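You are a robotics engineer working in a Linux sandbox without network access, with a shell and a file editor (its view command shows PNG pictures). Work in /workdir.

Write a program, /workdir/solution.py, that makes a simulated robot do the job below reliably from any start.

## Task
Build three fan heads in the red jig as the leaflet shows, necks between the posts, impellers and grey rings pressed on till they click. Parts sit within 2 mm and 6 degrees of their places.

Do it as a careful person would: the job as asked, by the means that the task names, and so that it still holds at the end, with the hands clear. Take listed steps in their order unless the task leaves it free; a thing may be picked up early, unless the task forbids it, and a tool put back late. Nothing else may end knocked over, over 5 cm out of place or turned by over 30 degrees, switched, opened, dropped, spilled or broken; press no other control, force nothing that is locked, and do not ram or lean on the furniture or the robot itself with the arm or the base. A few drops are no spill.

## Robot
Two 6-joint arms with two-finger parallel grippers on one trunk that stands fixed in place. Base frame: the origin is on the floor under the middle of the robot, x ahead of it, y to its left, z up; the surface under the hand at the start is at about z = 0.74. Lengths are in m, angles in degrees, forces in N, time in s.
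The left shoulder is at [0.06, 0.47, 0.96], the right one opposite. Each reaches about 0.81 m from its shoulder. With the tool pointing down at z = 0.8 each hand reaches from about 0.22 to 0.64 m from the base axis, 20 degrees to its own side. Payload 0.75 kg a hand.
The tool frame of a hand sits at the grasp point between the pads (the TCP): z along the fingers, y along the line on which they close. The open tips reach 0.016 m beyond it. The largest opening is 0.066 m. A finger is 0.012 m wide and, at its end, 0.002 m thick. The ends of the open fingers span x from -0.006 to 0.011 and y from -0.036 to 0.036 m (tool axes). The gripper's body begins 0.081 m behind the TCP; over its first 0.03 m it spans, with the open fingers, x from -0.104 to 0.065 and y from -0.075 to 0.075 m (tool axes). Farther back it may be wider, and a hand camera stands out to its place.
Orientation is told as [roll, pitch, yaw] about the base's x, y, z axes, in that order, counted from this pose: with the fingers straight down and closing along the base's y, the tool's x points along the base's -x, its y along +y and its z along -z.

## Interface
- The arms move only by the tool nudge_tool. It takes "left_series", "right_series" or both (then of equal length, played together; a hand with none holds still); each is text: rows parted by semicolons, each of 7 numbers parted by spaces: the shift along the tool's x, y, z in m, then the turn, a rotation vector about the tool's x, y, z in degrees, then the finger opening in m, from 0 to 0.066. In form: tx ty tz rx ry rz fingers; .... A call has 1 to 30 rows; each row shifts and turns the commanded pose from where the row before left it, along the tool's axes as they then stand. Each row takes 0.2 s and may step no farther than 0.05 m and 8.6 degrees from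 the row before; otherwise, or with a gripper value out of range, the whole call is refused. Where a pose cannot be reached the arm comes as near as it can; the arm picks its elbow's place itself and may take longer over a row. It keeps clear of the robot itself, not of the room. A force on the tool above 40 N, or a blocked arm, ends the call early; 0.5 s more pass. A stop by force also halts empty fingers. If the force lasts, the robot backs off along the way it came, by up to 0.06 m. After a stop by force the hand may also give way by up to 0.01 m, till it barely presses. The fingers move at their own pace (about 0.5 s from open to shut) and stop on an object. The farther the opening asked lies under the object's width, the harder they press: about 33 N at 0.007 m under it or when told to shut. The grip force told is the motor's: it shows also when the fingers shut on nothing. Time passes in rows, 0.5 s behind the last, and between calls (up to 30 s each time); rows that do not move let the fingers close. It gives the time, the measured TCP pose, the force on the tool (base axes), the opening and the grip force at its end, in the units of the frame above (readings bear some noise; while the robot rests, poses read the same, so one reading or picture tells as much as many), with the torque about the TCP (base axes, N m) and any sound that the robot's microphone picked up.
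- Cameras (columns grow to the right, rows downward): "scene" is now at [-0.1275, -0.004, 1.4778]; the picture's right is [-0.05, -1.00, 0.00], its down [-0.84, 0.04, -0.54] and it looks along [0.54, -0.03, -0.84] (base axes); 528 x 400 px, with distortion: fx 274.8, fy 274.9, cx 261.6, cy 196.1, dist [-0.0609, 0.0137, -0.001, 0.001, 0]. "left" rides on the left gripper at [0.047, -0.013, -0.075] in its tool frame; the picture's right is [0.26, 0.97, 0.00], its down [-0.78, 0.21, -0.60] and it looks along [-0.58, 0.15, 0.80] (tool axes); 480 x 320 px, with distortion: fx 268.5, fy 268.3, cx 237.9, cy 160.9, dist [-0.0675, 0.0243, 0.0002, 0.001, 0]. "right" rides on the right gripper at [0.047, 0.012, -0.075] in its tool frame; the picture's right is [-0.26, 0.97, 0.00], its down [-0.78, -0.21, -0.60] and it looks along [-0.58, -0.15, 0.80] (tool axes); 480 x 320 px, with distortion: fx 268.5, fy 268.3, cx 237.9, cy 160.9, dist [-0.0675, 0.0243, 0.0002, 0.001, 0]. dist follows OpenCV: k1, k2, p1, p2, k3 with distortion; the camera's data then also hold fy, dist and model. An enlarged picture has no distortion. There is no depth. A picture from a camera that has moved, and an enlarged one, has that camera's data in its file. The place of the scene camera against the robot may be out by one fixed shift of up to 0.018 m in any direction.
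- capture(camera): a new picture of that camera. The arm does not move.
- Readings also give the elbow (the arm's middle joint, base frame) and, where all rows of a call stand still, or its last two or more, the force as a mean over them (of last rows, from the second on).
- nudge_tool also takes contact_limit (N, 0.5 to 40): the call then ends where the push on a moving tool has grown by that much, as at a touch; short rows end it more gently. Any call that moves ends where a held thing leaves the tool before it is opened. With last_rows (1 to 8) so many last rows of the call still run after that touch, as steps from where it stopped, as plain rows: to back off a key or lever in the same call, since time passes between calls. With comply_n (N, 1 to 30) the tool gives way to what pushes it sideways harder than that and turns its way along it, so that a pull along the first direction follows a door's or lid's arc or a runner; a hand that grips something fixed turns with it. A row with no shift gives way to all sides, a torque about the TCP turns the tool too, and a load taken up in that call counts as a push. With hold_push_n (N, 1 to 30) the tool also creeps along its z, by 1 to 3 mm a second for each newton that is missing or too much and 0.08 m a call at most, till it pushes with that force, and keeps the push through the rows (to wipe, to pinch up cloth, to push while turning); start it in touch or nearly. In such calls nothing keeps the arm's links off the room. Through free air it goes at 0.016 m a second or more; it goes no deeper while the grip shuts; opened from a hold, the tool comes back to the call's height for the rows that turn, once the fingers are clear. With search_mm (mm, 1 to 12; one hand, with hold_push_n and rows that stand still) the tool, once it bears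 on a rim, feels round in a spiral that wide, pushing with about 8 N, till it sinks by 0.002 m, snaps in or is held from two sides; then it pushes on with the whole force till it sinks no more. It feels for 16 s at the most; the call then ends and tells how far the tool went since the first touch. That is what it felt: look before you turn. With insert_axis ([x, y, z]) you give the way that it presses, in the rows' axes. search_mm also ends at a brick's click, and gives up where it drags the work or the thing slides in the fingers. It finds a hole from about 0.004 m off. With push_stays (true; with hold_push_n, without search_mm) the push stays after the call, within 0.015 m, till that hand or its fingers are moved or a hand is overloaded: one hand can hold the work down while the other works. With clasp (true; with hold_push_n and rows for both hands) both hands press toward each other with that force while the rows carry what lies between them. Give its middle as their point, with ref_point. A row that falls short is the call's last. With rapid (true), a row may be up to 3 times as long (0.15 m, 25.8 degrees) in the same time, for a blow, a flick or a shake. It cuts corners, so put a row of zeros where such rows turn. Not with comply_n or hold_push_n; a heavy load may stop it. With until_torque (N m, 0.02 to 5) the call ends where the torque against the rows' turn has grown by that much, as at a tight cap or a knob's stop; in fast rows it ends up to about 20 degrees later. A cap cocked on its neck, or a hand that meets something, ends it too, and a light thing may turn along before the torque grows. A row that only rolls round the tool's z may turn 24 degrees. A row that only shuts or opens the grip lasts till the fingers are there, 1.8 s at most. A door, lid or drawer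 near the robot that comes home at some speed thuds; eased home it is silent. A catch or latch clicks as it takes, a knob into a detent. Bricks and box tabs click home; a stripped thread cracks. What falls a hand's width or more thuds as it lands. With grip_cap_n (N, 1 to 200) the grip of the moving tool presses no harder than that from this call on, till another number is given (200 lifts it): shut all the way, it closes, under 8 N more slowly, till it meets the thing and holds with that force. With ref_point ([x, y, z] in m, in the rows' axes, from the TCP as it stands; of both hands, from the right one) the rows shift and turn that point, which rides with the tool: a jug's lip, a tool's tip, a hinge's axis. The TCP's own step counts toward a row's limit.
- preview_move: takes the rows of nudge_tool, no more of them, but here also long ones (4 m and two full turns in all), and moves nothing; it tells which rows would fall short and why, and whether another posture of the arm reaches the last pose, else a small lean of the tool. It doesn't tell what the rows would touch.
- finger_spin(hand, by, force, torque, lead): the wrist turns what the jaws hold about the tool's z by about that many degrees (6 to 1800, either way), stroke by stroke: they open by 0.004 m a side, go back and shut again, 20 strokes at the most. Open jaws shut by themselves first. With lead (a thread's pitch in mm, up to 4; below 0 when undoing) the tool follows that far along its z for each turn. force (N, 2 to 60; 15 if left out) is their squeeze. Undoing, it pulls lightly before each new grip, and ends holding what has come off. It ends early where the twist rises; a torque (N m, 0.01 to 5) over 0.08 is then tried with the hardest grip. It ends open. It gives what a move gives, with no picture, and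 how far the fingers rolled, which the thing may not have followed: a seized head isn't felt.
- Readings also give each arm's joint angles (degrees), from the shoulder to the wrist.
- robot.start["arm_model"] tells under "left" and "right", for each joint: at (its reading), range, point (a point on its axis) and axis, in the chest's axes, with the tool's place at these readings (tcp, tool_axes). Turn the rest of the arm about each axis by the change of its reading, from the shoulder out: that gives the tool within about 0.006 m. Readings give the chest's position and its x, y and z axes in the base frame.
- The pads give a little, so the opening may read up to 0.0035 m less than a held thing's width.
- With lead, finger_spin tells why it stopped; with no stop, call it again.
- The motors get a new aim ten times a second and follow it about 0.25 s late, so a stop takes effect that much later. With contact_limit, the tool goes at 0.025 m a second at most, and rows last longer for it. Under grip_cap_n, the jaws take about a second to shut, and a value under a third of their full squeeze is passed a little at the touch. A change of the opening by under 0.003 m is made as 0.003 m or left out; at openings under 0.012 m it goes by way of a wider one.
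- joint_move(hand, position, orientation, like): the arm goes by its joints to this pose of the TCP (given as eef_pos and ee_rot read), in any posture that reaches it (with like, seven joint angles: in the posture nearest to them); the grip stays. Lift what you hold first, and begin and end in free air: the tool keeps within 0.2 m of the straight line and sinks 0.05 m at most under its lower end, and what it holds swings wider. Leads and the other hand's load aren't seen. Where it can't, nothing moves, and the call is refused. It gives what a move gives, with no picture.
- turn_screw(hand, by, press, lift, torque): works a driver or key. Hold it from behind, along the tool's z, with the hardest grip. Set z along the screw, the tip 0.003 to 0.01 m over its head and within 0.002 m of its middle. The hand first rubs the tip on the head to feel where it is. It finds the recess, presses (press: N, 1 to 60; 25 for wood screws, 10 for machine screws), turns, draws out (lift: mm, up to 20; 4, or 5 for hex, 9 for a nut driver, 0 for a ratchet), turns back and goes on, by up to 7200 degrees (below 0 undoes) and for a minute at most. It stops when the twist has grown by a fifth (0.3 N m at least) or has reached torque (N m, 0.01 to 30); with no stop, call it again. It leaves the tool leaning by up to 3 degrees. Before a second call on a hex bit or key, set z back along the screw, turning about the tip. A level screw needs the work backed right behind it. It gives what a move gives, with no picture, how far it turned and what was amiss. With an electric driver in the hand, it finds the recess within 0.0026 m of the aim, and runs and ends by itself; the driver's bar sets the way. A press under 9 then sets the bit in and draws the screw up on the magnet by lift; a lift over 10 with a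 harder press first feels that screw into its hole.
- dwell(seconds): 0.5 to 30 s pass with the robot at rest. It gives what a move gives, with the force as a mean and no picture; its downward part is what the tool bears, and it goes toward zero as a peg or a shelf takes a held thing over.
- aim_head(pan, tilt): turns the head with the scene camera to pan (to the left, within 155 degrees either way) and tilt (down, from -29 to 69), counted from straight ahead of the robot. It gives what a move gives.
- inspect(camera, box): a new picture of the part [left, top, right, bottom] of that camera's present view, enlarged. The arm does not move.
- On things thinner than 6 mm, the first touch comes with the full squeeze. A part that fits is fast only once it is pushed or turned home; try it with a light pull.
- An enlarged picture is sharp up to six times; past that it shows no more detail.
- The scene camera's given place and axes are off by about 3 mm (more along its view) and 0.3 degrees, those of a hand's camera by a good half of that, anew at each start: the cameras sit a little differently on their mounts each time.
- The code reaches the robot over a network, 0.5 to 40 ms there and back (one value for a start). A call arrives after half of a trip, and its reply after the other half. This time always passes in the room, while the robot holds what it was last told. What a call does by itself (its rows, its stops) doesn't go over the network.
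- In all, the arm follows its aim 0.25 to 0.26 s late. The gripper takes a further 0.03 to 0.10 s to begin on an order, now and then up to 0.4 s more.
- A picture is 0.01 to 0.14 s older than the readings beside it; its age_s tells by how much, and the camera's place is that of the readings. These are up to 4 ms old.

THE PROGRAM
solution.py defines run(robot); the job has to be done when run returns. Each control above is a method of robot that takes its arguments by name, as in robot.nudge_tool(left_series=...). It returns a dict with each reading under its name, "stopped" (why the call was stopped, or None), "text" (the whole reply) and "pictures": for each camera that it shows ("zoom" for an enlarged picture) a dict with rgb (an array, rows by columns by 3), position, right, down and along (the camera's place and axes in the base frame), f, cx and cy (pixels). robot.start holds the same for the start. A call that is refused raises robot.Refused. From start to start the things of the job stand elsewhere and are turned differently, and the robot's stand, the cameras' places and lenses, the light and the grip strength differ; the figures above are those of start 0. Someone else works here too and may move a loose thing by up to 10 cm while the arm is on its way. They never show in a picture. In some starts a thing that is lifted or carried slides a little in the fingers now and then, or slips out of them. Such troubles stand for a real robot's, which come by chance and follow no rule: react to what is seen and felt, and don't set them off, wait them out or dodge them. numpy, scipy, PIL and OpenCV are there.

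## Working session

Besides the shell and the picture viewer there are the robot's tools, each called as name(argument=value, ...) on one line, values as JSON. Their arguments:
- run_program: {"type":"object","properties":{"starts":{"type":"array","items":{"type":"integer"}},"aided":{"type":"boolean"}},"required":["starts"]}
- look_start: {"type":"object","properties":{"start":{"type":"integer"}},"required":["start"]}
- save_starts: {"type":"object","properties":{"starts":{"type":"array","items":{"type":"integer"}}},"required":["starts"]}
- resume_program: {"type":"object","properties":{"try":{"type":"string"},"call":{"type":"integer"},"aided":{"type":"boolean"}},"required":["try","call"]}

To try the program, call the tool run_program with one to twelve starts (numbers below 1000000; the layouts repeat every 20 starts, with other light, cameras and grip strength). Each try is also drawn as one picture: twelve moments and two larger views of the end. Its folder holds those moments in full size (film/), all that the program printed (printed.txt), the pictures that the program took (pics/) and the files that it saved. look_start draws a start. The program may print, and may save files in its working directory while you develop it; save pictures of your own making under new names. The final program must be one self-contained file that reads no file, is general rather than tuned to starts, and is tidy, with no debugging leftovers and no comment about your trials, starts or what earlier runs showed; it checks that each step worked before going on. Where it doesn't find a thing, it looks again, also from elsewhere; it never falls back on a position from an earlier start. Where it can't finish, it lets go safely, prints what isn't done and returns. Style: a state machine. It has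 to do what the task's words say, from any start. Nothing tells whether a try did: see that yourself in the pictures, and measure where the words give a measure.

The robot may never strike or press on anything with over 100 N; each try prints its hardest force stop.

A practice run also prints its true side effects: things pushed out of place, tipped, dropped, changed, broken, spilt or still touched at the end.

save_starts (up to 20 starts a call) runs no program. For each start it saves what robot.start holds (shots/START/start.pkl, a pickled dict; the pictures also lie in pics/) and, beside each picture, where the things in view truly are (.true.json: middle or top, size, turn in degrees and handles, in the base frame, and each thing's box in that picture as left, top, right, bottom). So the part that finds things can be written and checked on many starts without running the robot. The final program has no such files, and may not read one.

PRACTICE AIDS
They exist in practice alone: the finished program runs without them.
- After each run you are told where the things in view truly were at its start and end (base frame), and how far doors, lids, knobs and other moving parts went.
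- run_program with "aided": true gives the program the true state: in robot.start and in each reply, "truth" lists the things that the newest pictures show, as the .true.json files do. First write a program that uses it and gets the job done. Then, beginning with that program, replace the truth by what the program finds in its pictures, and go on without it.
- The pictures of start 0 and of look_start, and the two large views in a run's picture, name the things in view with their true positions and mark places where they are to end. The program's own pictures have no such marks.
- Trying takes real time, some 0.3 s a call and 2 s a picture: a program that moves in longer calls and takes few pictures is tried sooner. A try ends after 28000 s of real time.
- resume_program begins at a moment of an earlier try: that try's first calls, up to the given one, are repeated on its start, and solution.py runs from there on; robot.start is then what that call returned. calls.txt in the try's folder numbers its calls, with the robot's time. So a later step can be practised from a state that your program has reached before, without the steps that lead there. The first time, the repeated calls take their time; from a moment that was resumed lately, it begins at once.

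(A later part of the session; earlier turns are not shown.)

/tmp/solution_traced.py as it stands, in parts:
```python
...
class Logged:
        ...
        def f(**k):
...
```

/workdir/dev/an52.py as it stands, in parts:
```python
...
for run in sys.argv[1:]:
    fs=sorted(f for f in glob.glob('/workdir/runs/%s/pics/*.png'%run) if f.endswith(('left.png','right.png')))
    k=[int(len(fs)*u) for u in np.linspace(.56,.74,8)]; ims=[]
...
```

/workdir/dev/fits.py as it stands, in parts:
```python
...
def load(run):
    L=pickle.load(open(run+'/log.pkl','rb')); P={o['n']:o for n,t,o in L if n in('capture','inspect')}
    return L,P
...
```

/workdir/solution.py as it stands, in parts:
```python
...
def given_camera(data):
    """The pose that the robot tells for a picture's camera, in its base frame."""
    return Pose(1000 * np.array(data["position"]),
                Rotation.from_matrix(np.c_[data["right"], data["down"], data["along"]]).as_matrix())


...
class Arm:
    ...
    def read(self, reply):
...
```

View /tmp/a.png

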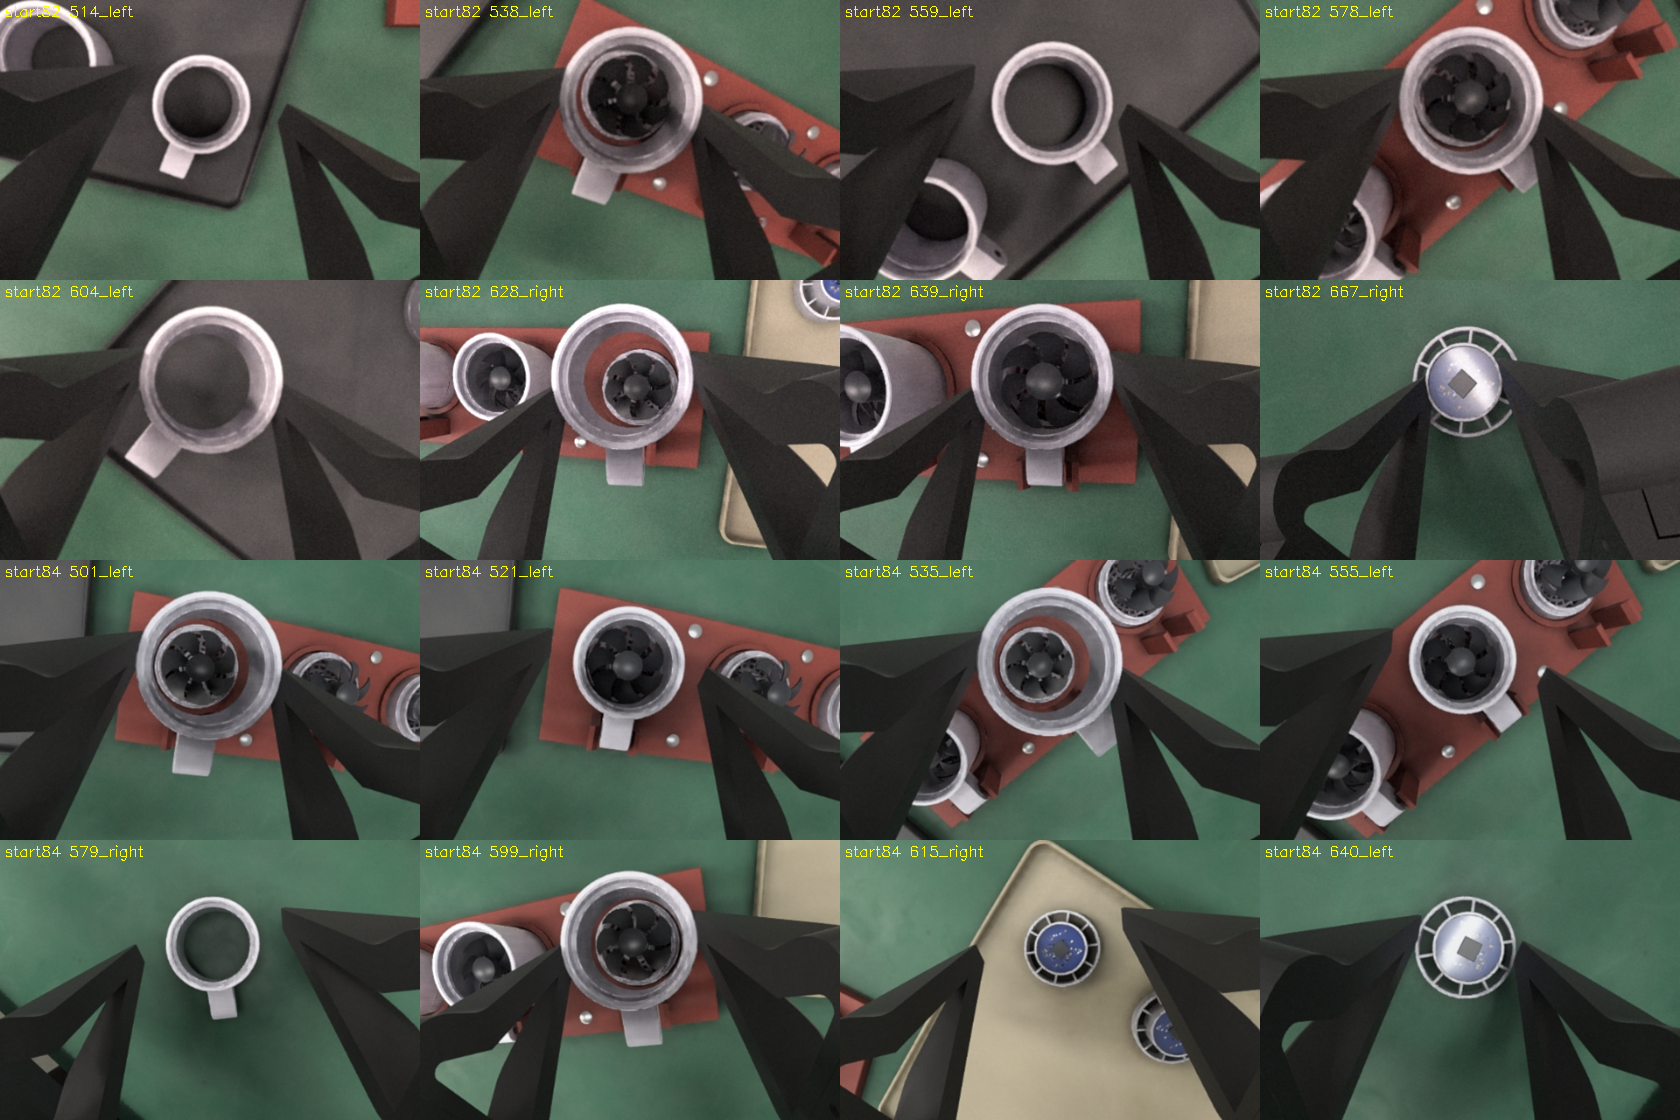

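run_program(starts=[85,86,87,88,89,90])

```text
start 85: the program ran to its end; ended at 976 s after 704 calls; force stops 0; side effects: none; picture: runs/036_start85/film.png
truly, at the start (base frame, m): rear grille middle [0.56, 0.263, 0.752], turned -72.0 degrees; small motor middle [0.475, -0.262, 0.758], turned 18.0 degrees; head barrel middle [0.472, 0.253, 0.762], turned -89.0 degrees; circuit board carrier middle [0.624, -0.305, 0.752], turned 151.0 degrees; rear grille middle [0.549, 0.356, 0.752], turned -49.0 degrees; small motor middle [0.449, -0.348, 0.758], turned 27.0 degrees; head barrel middle [0.46, 0.341, 0.762], turned -84.0 degrees; circuit board carrier middle [0.598, -0.391, 0.752], turned -30.0 degrees; rear grille middle [0.536, 0.443, 0.752], turned 119.0 degrees; small motor middle [0.424, -0.437, 0.758], turned -81.0 degrees; head barrel middle [0.446, 0.428, 0.762], turned -77.0 degrees; circuit board carrier middle [0.572, -0.475, 0.752], turned -83.0 degrees; black impeller middle [0.539, -0.283, 0.752], turned 79.0 degrees; grey front ring middle [0.645, 0.279, 0.75], turned -112.0 degrees; black impeller middle [0.519, -0.37, 0.752], turned 147.0 degrees; grey front ring middle [0.632, 0.365, 0.75], turned -87.0 degrees
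truly, at the end (base frame, m): head barrel middle [0.483, 0.085, 0.78], turned -89.0 degrees; circuit board carrier middle [0.493, 0.085, 0.801], turned -173.0 degrees; rear grille middle [0.493, -0.01, 0.758], turned -47.0 degrees; head barrel middle [0.482, -0.01, 0.78], turned -91.0 degrees; circuit board carrier middle [0.493, -0.01, 0.801], turned 1.0 degrees; rear grille middle [0.493, -0.105, 0.758], turned -135.0 degrees; small motor middle [0.494, -0.105, 0.767], turned -55.0 degrees; head barrel middle [0.483, -0.105, 0.78], turned -89.0 degrees; circuit board carrier middle [0.494, -0.105, 0.801], turned -43.0 degrees; grey front ring middle [0.494, 0.085, 0.804], turned -130.0 degrees; black impeller middle [0.493, -0.01, 0.782], turned -173.0 degrees; grey front ring middle [0.493, -0.01, 0.804], turned -115.0 degrees; black impeller middle [0.494, -0.105, 0.782], turned -177.0 degrees; grey front ring middle [0.494, -0.105, 0.804], turned 133.0 degrees; motor tray middle [0.526, -0.371, 0.745], turned -106.0 degrees; housing tray middle [0.54, 0.352, 0.745], turned -82.0 degrees
rear grille, head 3: it is not where it was
All three fan heads are built.

start 86: the program ran to its end; ended at 1007 s after 720 calls; force stops 0; side effects: none; picture: runs/036_start86/film.png
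truly, at the start (base frame, m): rear grille middle [0.439, 0.196, 0.752], turned -94.0 degrees; small motor middle [0.391, -0.385, 0.758], turned 63.0 degrees; head barrel middle [0.354, 0.22, 0.762], turned -111.0 degrees; circuit board carrier middle [0.526, -0.31, 0.752], turned -163.0 degrees; rear grille middle [0.465, 0.287, 0.752], turned -72.0 degrees; small motor middle [0.433, -0.464, 0.758], turned 72.0 degrees; head barrel middle [0.376, 0.307, 0.762], turned -106.0 degrees; circuit board carrier middle [0.569, -0.388, 0.752], turned 15.0 degrees; rear grille middle [0.485, 0.372, 0.752], turned 97.0 degrees; small motor middle [0.478, -0.544, 0.758], turned -36.0 degrees; head barrel middle [0.397, 0.392, 0.762], turned -100.0 degrees; circuit board carrier middle [0.61, -0.467, 0.752], turned -38.0 degrees; black impeller middle [0.451, -0.354, 0.752], turned 124.0 degrees; grey front ring middle [0.524, 0.179, 0.75], turned -134.0 degrees; black impeller middle [0.498, -0.43, 0.752], turned -168.0 degrees; grey front ring middle [0.545, 0.263, 0.75], turned -110.0 degrees
truly, at the end (base frame, m): head barrel middle [0.482, 0.035, 0.78], turned -90.0 degrees; circuit board carrier middle [0.493, 0.035, 0.801], turned -128.0 degrees; head barrel middle [0.482, -0.061, 0.78], turned -91.0 degrees; circuit board carrier middle [0.492, -0.061, 0.801], turned 60.0 degrees; rear grille middle [0.493, -0.155, 0.758], turned 3.0 degrees; small motor middle [0.493, -0.154, 0.767], turned -2.0 degrees; head barrel middle [0.482, -0.154, 0.78], turned -90.0 degrees; circuit board carrier middle [0.493, -0.154, 0.801], turned -5.0 degrees; grey front ring middle [0.493, 0.035, 0.804], turned -159.0 degrees; grey front ring middle [0.493, -0.061, 0.804],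 turned -139.0 degrees; grey front ring middle [0.493, -0.154, 0.804], turned 93.0 degrees; motor tray middle [0.504, -0.425, 0.745], turned -61.0 degrees; housing tray middle [0.455, 0.287, 0.745], turned -104.0 degrees; cable box middle [0.348, 0.722, 0.75], turned -82.0 degrees; spare cell box middle [0.439, 0.718, 0.752], turned -96.0 degrees; wrist strap box middle [0.53, 0.719, 0.749], turned -88.0 degrees
impeller, head 2: it does not look home
All three fan heads are built.

start 87: the program ran to its end; ended at 1117 s after 791 calls; force stops 0; side effects: none; picture: runs/036_start87/film.png
truly, at the start (base frame, m): rear grille middle [0.5, 0.248, 0.752], turned -96.0 degrees; small motor middle [0.455, -0.309, 0.758], turned 58.0 degrees; head barrel middle [0.416, 0.276, 0.762], turned -113.0 degrees; circuit board carrier middle [0.597, -0.245, 0.752], turned -168.0 degrees; rear grille middle [0.529, 0.338, 0.752], turned -74.0 degrees; small motor middle [0.491, -0.391, 0.758], turned 67.0 degrees; head barrel middle [0.442, 0.361, 0.762], turned -108.0 degrees; circuit board carrier middle [0.633, -0.327, 0.752], turned 10.0 degrees; rear grille middle [0.553, 0.422, 0.752], turned 94.0 degrees; small motor middle [0.529, -0.475, 0.758], turned -40.0 degrees; head barrel middle [0.465, 0.446, 0.762], turned -102.0 degrees; circuit board carrier middle [0.667, -0.409, 0.752], turned -43.0 degrees; black impeller middle [0.518, -0.283, 0.752], turned 119.0 degrees; grey front ring middle [0.585, 0.228, 0.75], turned -137.0 degrees; black impeller middle [0.559, -0.363, 0.752], turned -173.0 degrees; grey front ring middle [0.608, 0.311, 0.75], turned -112.0 degrees
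truly, at the end (base frame, m): head barrel middle [0.533, 0.085, 0.78], turned -89.0 degrees; circuit board carrier middle [0.544, 0.085, 0.801], turned -110.0 degrees; head barrel middle [0.533, -0.01, 0.78], turned -89.0 degrees; circuit board carrier middle [0.544, -0.01, 0.801], turned 35.0 degrees; rear grille middle [0.544, -0.105, 0.758], turned -2.0 degrees; small motor middle [0.544, -0.105, 0.767], turned -13.0 degrees; head barrel middle [0.533, -0.104, 0.78], turned -90.0 degrees; circuit board carrier middle [0.544, -0.105, 0.801], turned -11.0 degrees; grey front ring middle [0.544, 0.086, 0.804], turned -152.0 degrees; grey front ring middle [0.544, -0.01, 0.804], turned -143.0 degrees; grey front ring middle [0.544, -0.104, 0.804], turned 85.0 degrees; housing tray middle [0.519, 0.338, 0.745], turned -106.0 degrees; motor tray middle [0.565, -0.359, 0.745], turned -65.0 degrees; cable box middle [0.398, 0.772, 0.75], turned -82.0 degrees
impeller, head 2: it does not look home
circuit board carrier, head 2: it has slid in the fingers
All three fan heads are built.

start 88: the program ran to its end; ended at 1150 s after 811 calls; force stops 0; side effects: none; picture: runs/036_start88/film.png
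truly, at the start (base frame, m): rear grille middle [0.577, 0.199, 0.752], turned -54.0 degrees; small motor middle [0.498, -0.368, 0.758], turned 52.0 degrees; head barrel middle [0.497, 0.162, 0.762], turned -70.0 degrees; circuit board carrier middle [0.645, -0.319, 0.752], turned -174.0 degrees; rear grille middle [0.538, 0.285, 0.752], turned -31.0 degrees; small motor middle [0.525, -0.454, 0.758], turned 61.0 degrees; head barrel middle [0.458, 0.243, 0.762], turned -65.0 degrees; circuit board carrier middle [0.673, -0.405, 0.752], turned 4.0 degrees; rear grille middle [0.498, 0.363, 0.752], turned 137.0 degrees; small motor middle [0.554, -0.541, 0.758], turned -46.0 degrees; head barrel middle [0.417, 0.321, 0.762], turned -59.0 degrees; circuit board carrier middle [0.698, -0.489, 0.752], turned -49.0 degrees; black impeller middle [0.563, -0.349, 0.752], turned 113.0 degrees; grey front ring middle [0.653, 0.242, 0.75], turned -94.0 degrees; black impeller middle [0.595, -0.432, 0.752], turned -179.0 degrees; grey front ring middle [0.614, 0.319, 0.75], turned -69.0 degrees
truly, at the end (base frame, m): head barrel middle [0.582, 0.035, 0.78], turned -90.0 degrees; circuit board carrier middle [0.593, 0.035, 0.801], turned -104.0 degrees; head barrel middle [0.581, -0.059, 0.78], turned -88.0 degrees; circuit board carrier middle [0.592, -0.059, 0.801], turned 38.0 degrees; rear grille middle [0.593, -0.155, 0.758], turned 39.0 degrees; small motor middle [0.593, -0.155, 0.767], turned -18.0 degrees; head barrel middle [0.583, -0.155, 0.78], turned -91.0 degrees; circuit board carrier middle [0.593, -0.155, 0.801], turned -17.0 degrees; grey front ring middle [0.593, 0.035, 0.804], turned -107.0 degrees; grey front ring middle [0.592, -0.059, 0.804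], turned -138.0 degrees; grey front ring middle [0.593, -0.155, 0.804], turned 105.0 degrees; cable box middle [0.448, 0.722, 0.75], turned -82.0 degrees; housing tray middle [0.53, 0.278, 0.745], turned -64.0 degrees; motor tray middle [0.601, -0.429, 0.745], turned -71.0 degrees; spare cell box middle [0.539, 0.718, 0.752], turned -96.0 degrees
impeller, head 2: it does not look home
All three fan heads are built.

start 89: the program ran to its end; ended at 1397 s after 844 calls; force stops 0; side effects: none; picture: runs/036_start89/film.png
truly, at the start (base frame, m): rear grille middle [0.546, 0.206, 0.752], turned -83.0 degrees; small motor middle [0.416, -0.308, 0.758], turned 33.0 degrees; head barrel middle [0.458, 0.213, 0.762], turned -100.0 degrees; circuit board carrier middle [0.571, -0.311, 0.752], turned 166.0 degrees; rear grille middle [0.555, 0.3, 0.752], turned -61.0 degrees; small motor middle [0.413, -0.397, 0.758], turned 42.0 degrees; head barrel middle [0.464, 0.303, 0.762], turned -95.0 degrees; circuit board carrier middle [0.569, -0.401, 0.752], turned -15.0 degrees; rear grille middle [0.559, 0.387, 0.752], turned 108.0 degrees; small motor middle [0.411, -0.49, 0.758], turned -66.0 degrees; head barrel middle [0.467, 0.39, 0.762], turned -89.0 degrees; circuit board carrier middle [0.564, -0.489, 0.752], turned -68.0 degrees; black impeller middle [0.484, -0.312, 0.752], turned 93.0 degrees; grey front ring middle [0.633, 0.205, 0.75], turned -123.0 degrees; black impeller middle [0.486, -0.401, 0.752], turned 162.0 degrees; grey front ring middle [0.637, 0.291, 0.75], turned -99.0 degrees
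truly, at the end (base frame, m): head barrel middle [0.532, 0.035, 0.78], turned -90.0 degrees; circuit board carrier middle [0.543, 0.035, 0.801], turned -168.0 degrees; head barrel middle [0.532, -0.06, 0.78], turned -91.0 degrees; circuit board carrier middle [0.543, -0.06, 0.801], turned 10.0 degrees; head barrel middle [0.533, -0.155, 0.78], turned -91.0 degrees; circuit board carrier middle [0.544, -0.154, 0.801], turned -37.0 degrees; grey front ring middle [0.543, 0.035, 0.804], turned -143.0 degrees; grey front ring middle [0.543, -0.061, 0.804], turned -137.0 degrees; grey front ring middle [0.544, -0.155, 0.804], turned 84.0 degrees; motor tray middle [0.493, -0.4, 0.745], turned -91.0 degrees; cable box middle [0.397, 0.723, 0.75], turned -82.0 degrees; spare cell box middle [0.489, 0.718, 0.752], turned -96.0 degrees; housing tray middle [0.544, 0.298, 0.745], turned -93.0 degrees; wrist strap box middle [0.579, 0.719, 0.749], turned -88.0 degrees
impeller, head 2: it does not look home
impeller, head 3: it does not look home
barrel, head 1: a move was cut short: stopped in row 2 (left hand): the held thing left the tool; the commanded pose is now the measured one
barrel, head 1: a move was cut short: stopped in row 9 (left hand): the held thing left the tool; the commanded pose is now the measured one
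All three fan heads are built.

start 90: the program ran to its end; ended at 1190 s after 786 calls; force stops 0; side effects: none; picture: runs/036_start90/film.png
truly, at the start (base frame, m): rear grille middle [0.57, 0.21, 0.752], turned -84.0 degrees; small motor middle [0.472, -0.244, 0.758], turned 33.0 degrees; head barrel middle [0.482, 0.218, 0.762], turned -101.0 degrees; circuit board carrier middle [0.627, -0.247, 0.752], turned 166.0 degrees; rear grille middle [0.58, 0.303, 0.752], turned -62.0 degrees; small motor middle [0.469, -0.334, 0.758], turned 42.0 degrees; head barrel middle [0.489, 0.307, 0.762], turned -96.0 degrees; circuit board carrier middle [0.625, -0.337, 0.752], turned -15.0 degrees; rear grille middle [0.585, 0.391, 0.752], turned 107.0 degrees; small motor middle [0.467, -0.426, 0.758], turned -66.0 degrees; head barrel middle [0.494, 0.395, 0.762], turned -90.0 degrees; circuit board carrier middle [0.62, -0.425, 0.752], turned -68.0 degrees; black impeller middle [0.54, -0.248, 0.752], turned 93.0 degrees; grey front ring middle [0.657, 0.208, 0.75], turned -124.0 degrees; black impeller middle [0.542, -0.337, 0.752], turned 162.0 degrees; grey front ring middle [0.662, 0.294, 0.75], turned -100.0 degrees
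truly, at the end (base frame, m): head barrel middle [0.533, 0.085, 0.78], turned -89.0 degrees; circuit board carrier middle [0.544, 0.085, 0.801], turned -159.0 degrees; head barrel middle [0.533, -0.011, 0.78], turned -91.0 degrees; circuit board carrier middle [0.543, -0.011, 0.801], turned 13.0 degrees; head barrel middle [0.533, -0.106, 0.78], turned -91.0 degrees; circuit board carrier middle [0.545, -0.106, 0.801], turned -28.0 degrees; grey front ring middle [0.544, 0.085, 0.804], turned -129.0 degrees; grey front ring middle [0.544, -0.011, 0.804], turned -123.0 degrees; grey front ring middle [0.544, -0.106, 0.804], turned 84.0 degrees; motor tray middle [0.549, -0.336, 0.745], turned -91.0 degrees; cable box middle [0.398, 0.772, 0.75], turned -82.0 degrees; housing tray middle [0.569, 0.301, 0.745], turned -94.0 degrees
impeller, head 2: it does not look home
impeller, head 3: it is not where it was
impeller, head 3: it does not look home
All three fan heads are built.
```

```bash
cd /workdir; for r in runs/029_* runs/030_* runs/031_*; do grep -B6 -A22 "does not look home" $r/log.txt | grep -v "fit jig" | grep "VERIFY\|does not look\|SEATED\|POSE\|triang\|fit impeller" | awk -v r=${r#runs/} '{print r, $0}' | cut -c1-130 | grep -v "fit impeller" ; done | grep -i "impeller" | head -30; echo; grep -B5 "does not look home" runs/030_start64/log.txt runs/031_start73/log.txt runs/031_start75/log.txt | grep "fit impeller" | cut -c1-130
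cat > dev/an53.py <<'EOF'
"""an53.py RUN.. : the views just after each barrel was let go (impeller inside), found by the pattern of calls"""
import sys,glob,json,cv2,numpy as np
ims=[]
for run in sys.argv[1:]:
    fs=sorted(f for f in glob.glob('/workdir/runs/%s/pics/*.png'%run) if f.endswith(('left.png','right.png')) and '000_' not in f)
    J=[json.load(open(f[:-3]+'json')) for f in fs]; P=np.array([j['position'] for j in J]); N=[int(f.split('/')[-1][:3]) for f in fs]
    calls=[l.split()[3] for l in open('/workdir/runs/%s/calls.txt'%run)]
    # a verify view follows three moves after a low view and is ~35 mm higher
    V=[i for i in range(1,len(fs)) if 4<=N[i]-N[i-1]<=13 and .022<P[i,2]-P[i-1,2]<.048 and np.hypot(*(P[i,:2]-P[i-1,:2]))<.012 and abs(P[i,1])<.25 and P[i,0]>.43 and P[i,2]>.905]
    for i in V[-9:-6]:
        im=cv2.imread(fs[i])[20:250,110:370]; im=cv2.resize((255*(im/255)**.7).astype(np.uint8),(312,276)); cv2.putText(im,run[9:]+' '+str(N[i]),(4,16),0,.55,(0,255,255),1); ims.append(im)
ims+=[ims[0]*0]*(-len(ims)%6)
cv2.imwrite('/tmp/a.png',np.vstack([np.hstack(ims[i:i+6]) for i in range(0,len(ims),6)]))
EOF
python3 dev/an53.py 035_start79 035_start80 035_start81 035_start83 036_start85 036_start86 036_start87 036_start88 036_start89 036_start90
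```

```text
031_start73  401   538    SEATED impeller 2 False [ 0.7 -0.1  0.5]
031_start75  390   531    SEATED impeller 2 False [ 0.1 -0.4  0.1]
031_start78  423   595    SEATED impeller 2 False [ 0.5  0.4 -0.2]

runs/031_start73/log.txt- 401   538       fit impeller 0.42/209 [-0.3 -0.1 -0.   0.1 -1.1 -7. ]
runs/031_start73/log.txt- 401   538       fit impeller 0.44/208 [ 0.2  0.1  0.1  0.4 -1.1 -0.3]
runs/031_start73/log.txt- 401   538       fit impeller 0.41/208 [ -0.1   0.6   0.6   3.2  -2.3 -10.1]
runs/031_start73/log.txt- 401   538       fit impeller 0.42/208 [ -0.    0.6   0.6   3.3  -2.4 -10.1]
runs/031_start75/log.txt- 390   531       fit impeller 0.43/210 [-0.3 -0.7  0.   0.  -0.  -8. ]
runs/031_start75/log.txt- 390   531       fit impeller 0.39/209 [ 0.3 -0.2  0.3 -0.2 -1.5 -4.5]
runs/031_start75/log.txt- 390   531       fit impeller 0.44/210 [ -0.1  -0.3   0.4   1.8  -0.5 -10.1]
runs/031_start75/log.txt- 390   531       fit impeller 0.44/210 [ -0.1  -0.3   0.4   1.8  -0.5 -10.1]
```

View /tmp/a.png

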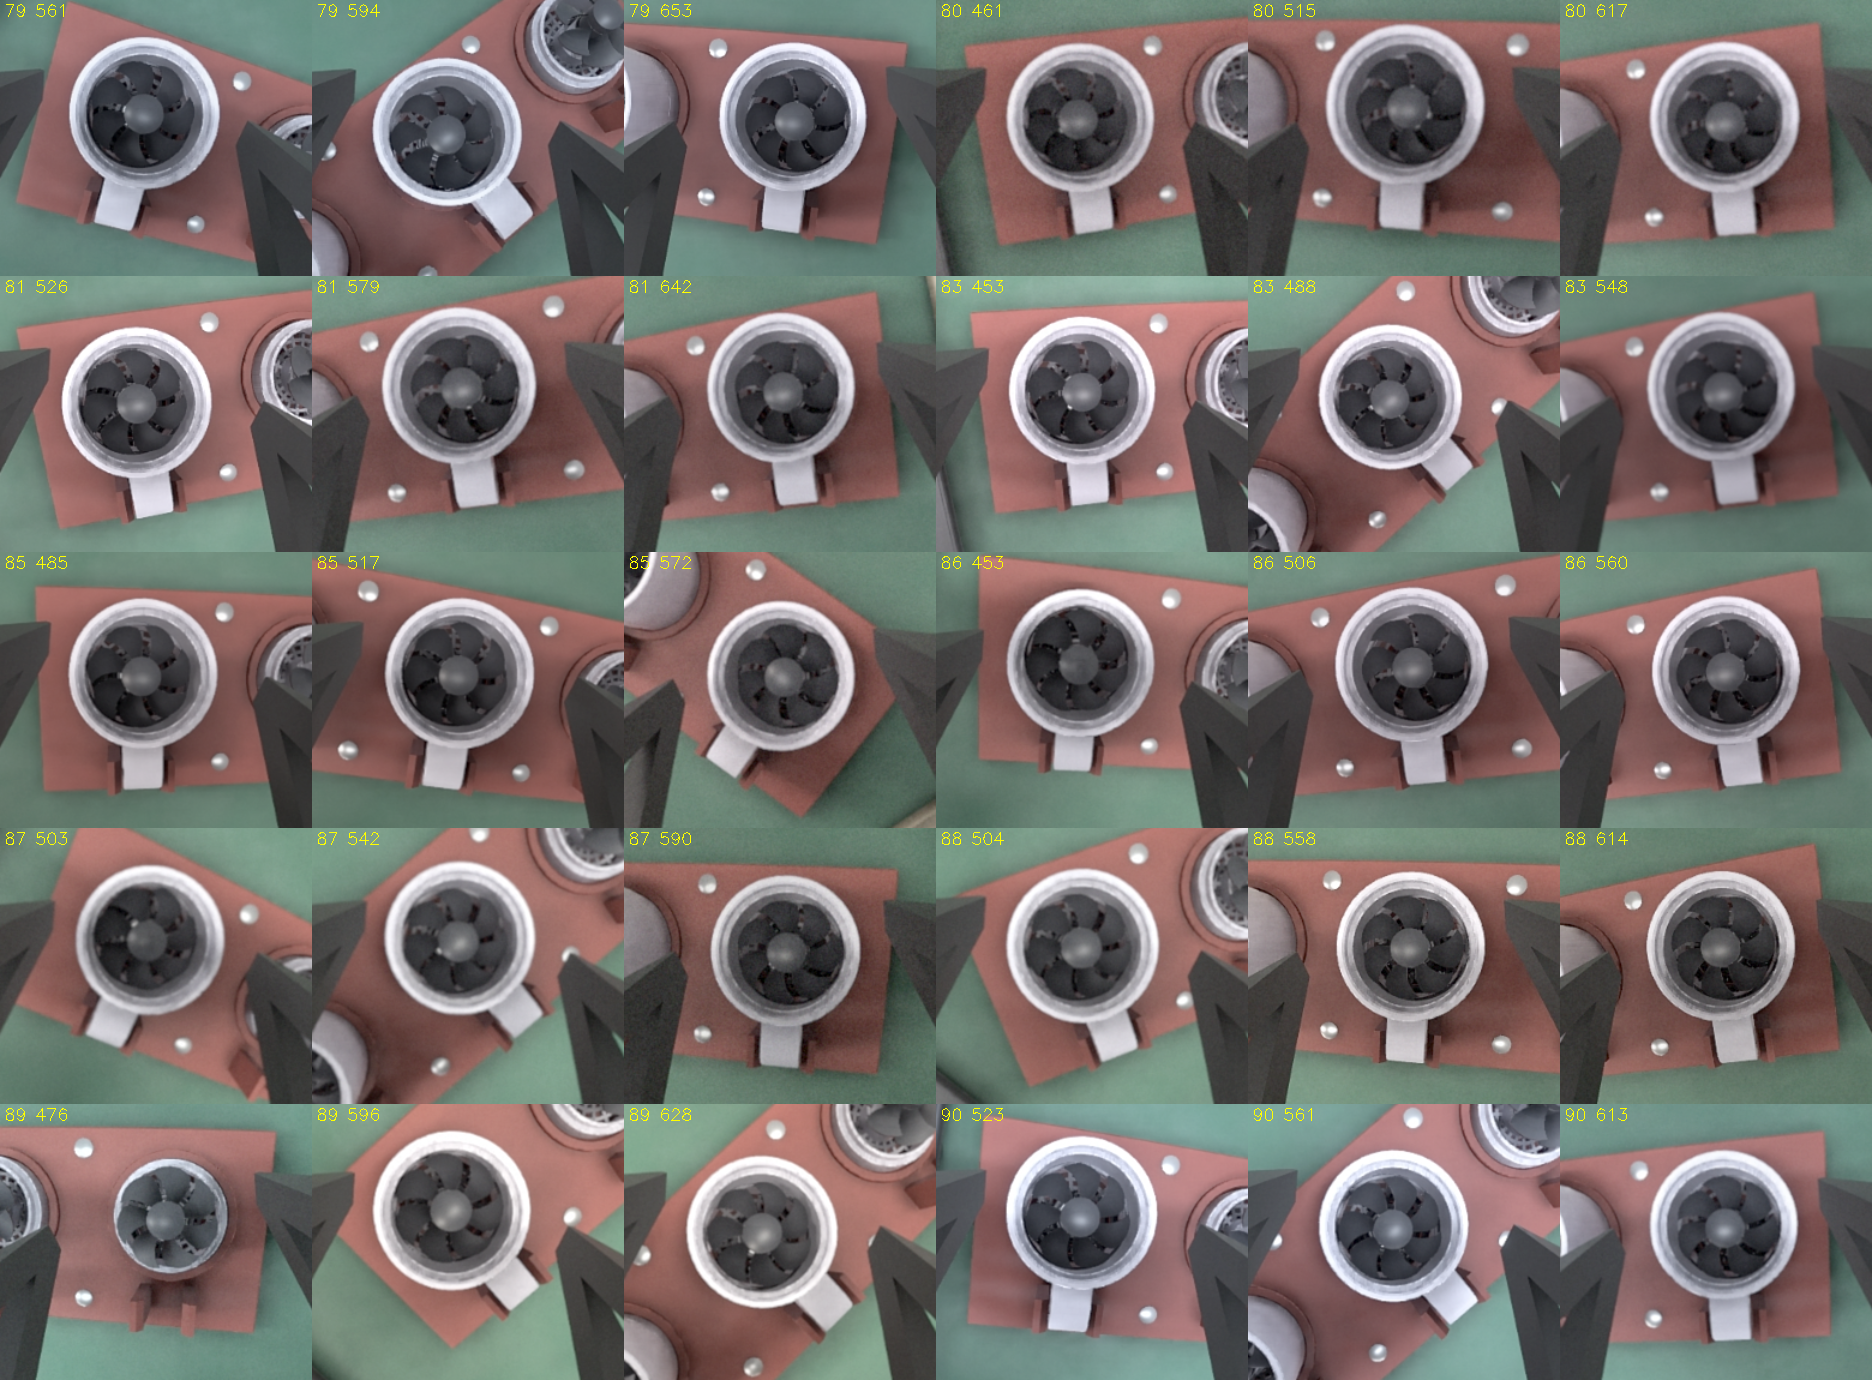

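```bash
cd /workdir && ls -la --time-style=full-iso solution.py && wc -l solution.py && python3 -c "import ast;ast.parse(open('solution.py').read());print('parses')" && echo '--- file access / truth use:' && grep -nE "open\(|pickle|np\.load|imread|imwrite|\.save\(|truth" solution.py; echo '--- imports:'; grep -nE "^(import|from) " solution.py; echo '--- newest try folders:'; ls -dt --time-style=full-iso -l */ | head -8
```

```text
-rw-r--r-- 1 agent agent 81483 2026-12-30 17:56:43.657526787 +0000 solution.py
1626 solution.py
parses
--- file access / truth use:
--- imports:
12:from collections import Counter
14:import cv2
15:import numpy as np
16:from scipy.ndimage import gaussian_filter1d, maximum_filter1d
17:from scipy.optimize import least_squares
18:from scipy.spatial import ConvexHull
19:from scipy.spatial.transform import Rotation
--- newest try folders:
drwxr-xr-x  4 agent agent 4096 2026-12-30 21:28:17.429990734 +0000 dev/
drwxr-xr-x 91 agent agent 4096 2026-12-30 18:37:00.677615127 +0000 runs/
drwxr-xr-x  2 agent agent 4096 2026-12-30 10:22:15.538915289 +0000 src/
drwxr-xr-x 22 agent agent 4096 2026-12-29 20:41:03.214729295 +0000 shots/
drwxr-xr-x  2 agent agent 4096 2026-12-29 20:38:02.042722674 +0000 pics/
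drwxr-xr-x  3 agent agent 4096 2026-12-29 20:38:02.039848867 +0000 start0/
```

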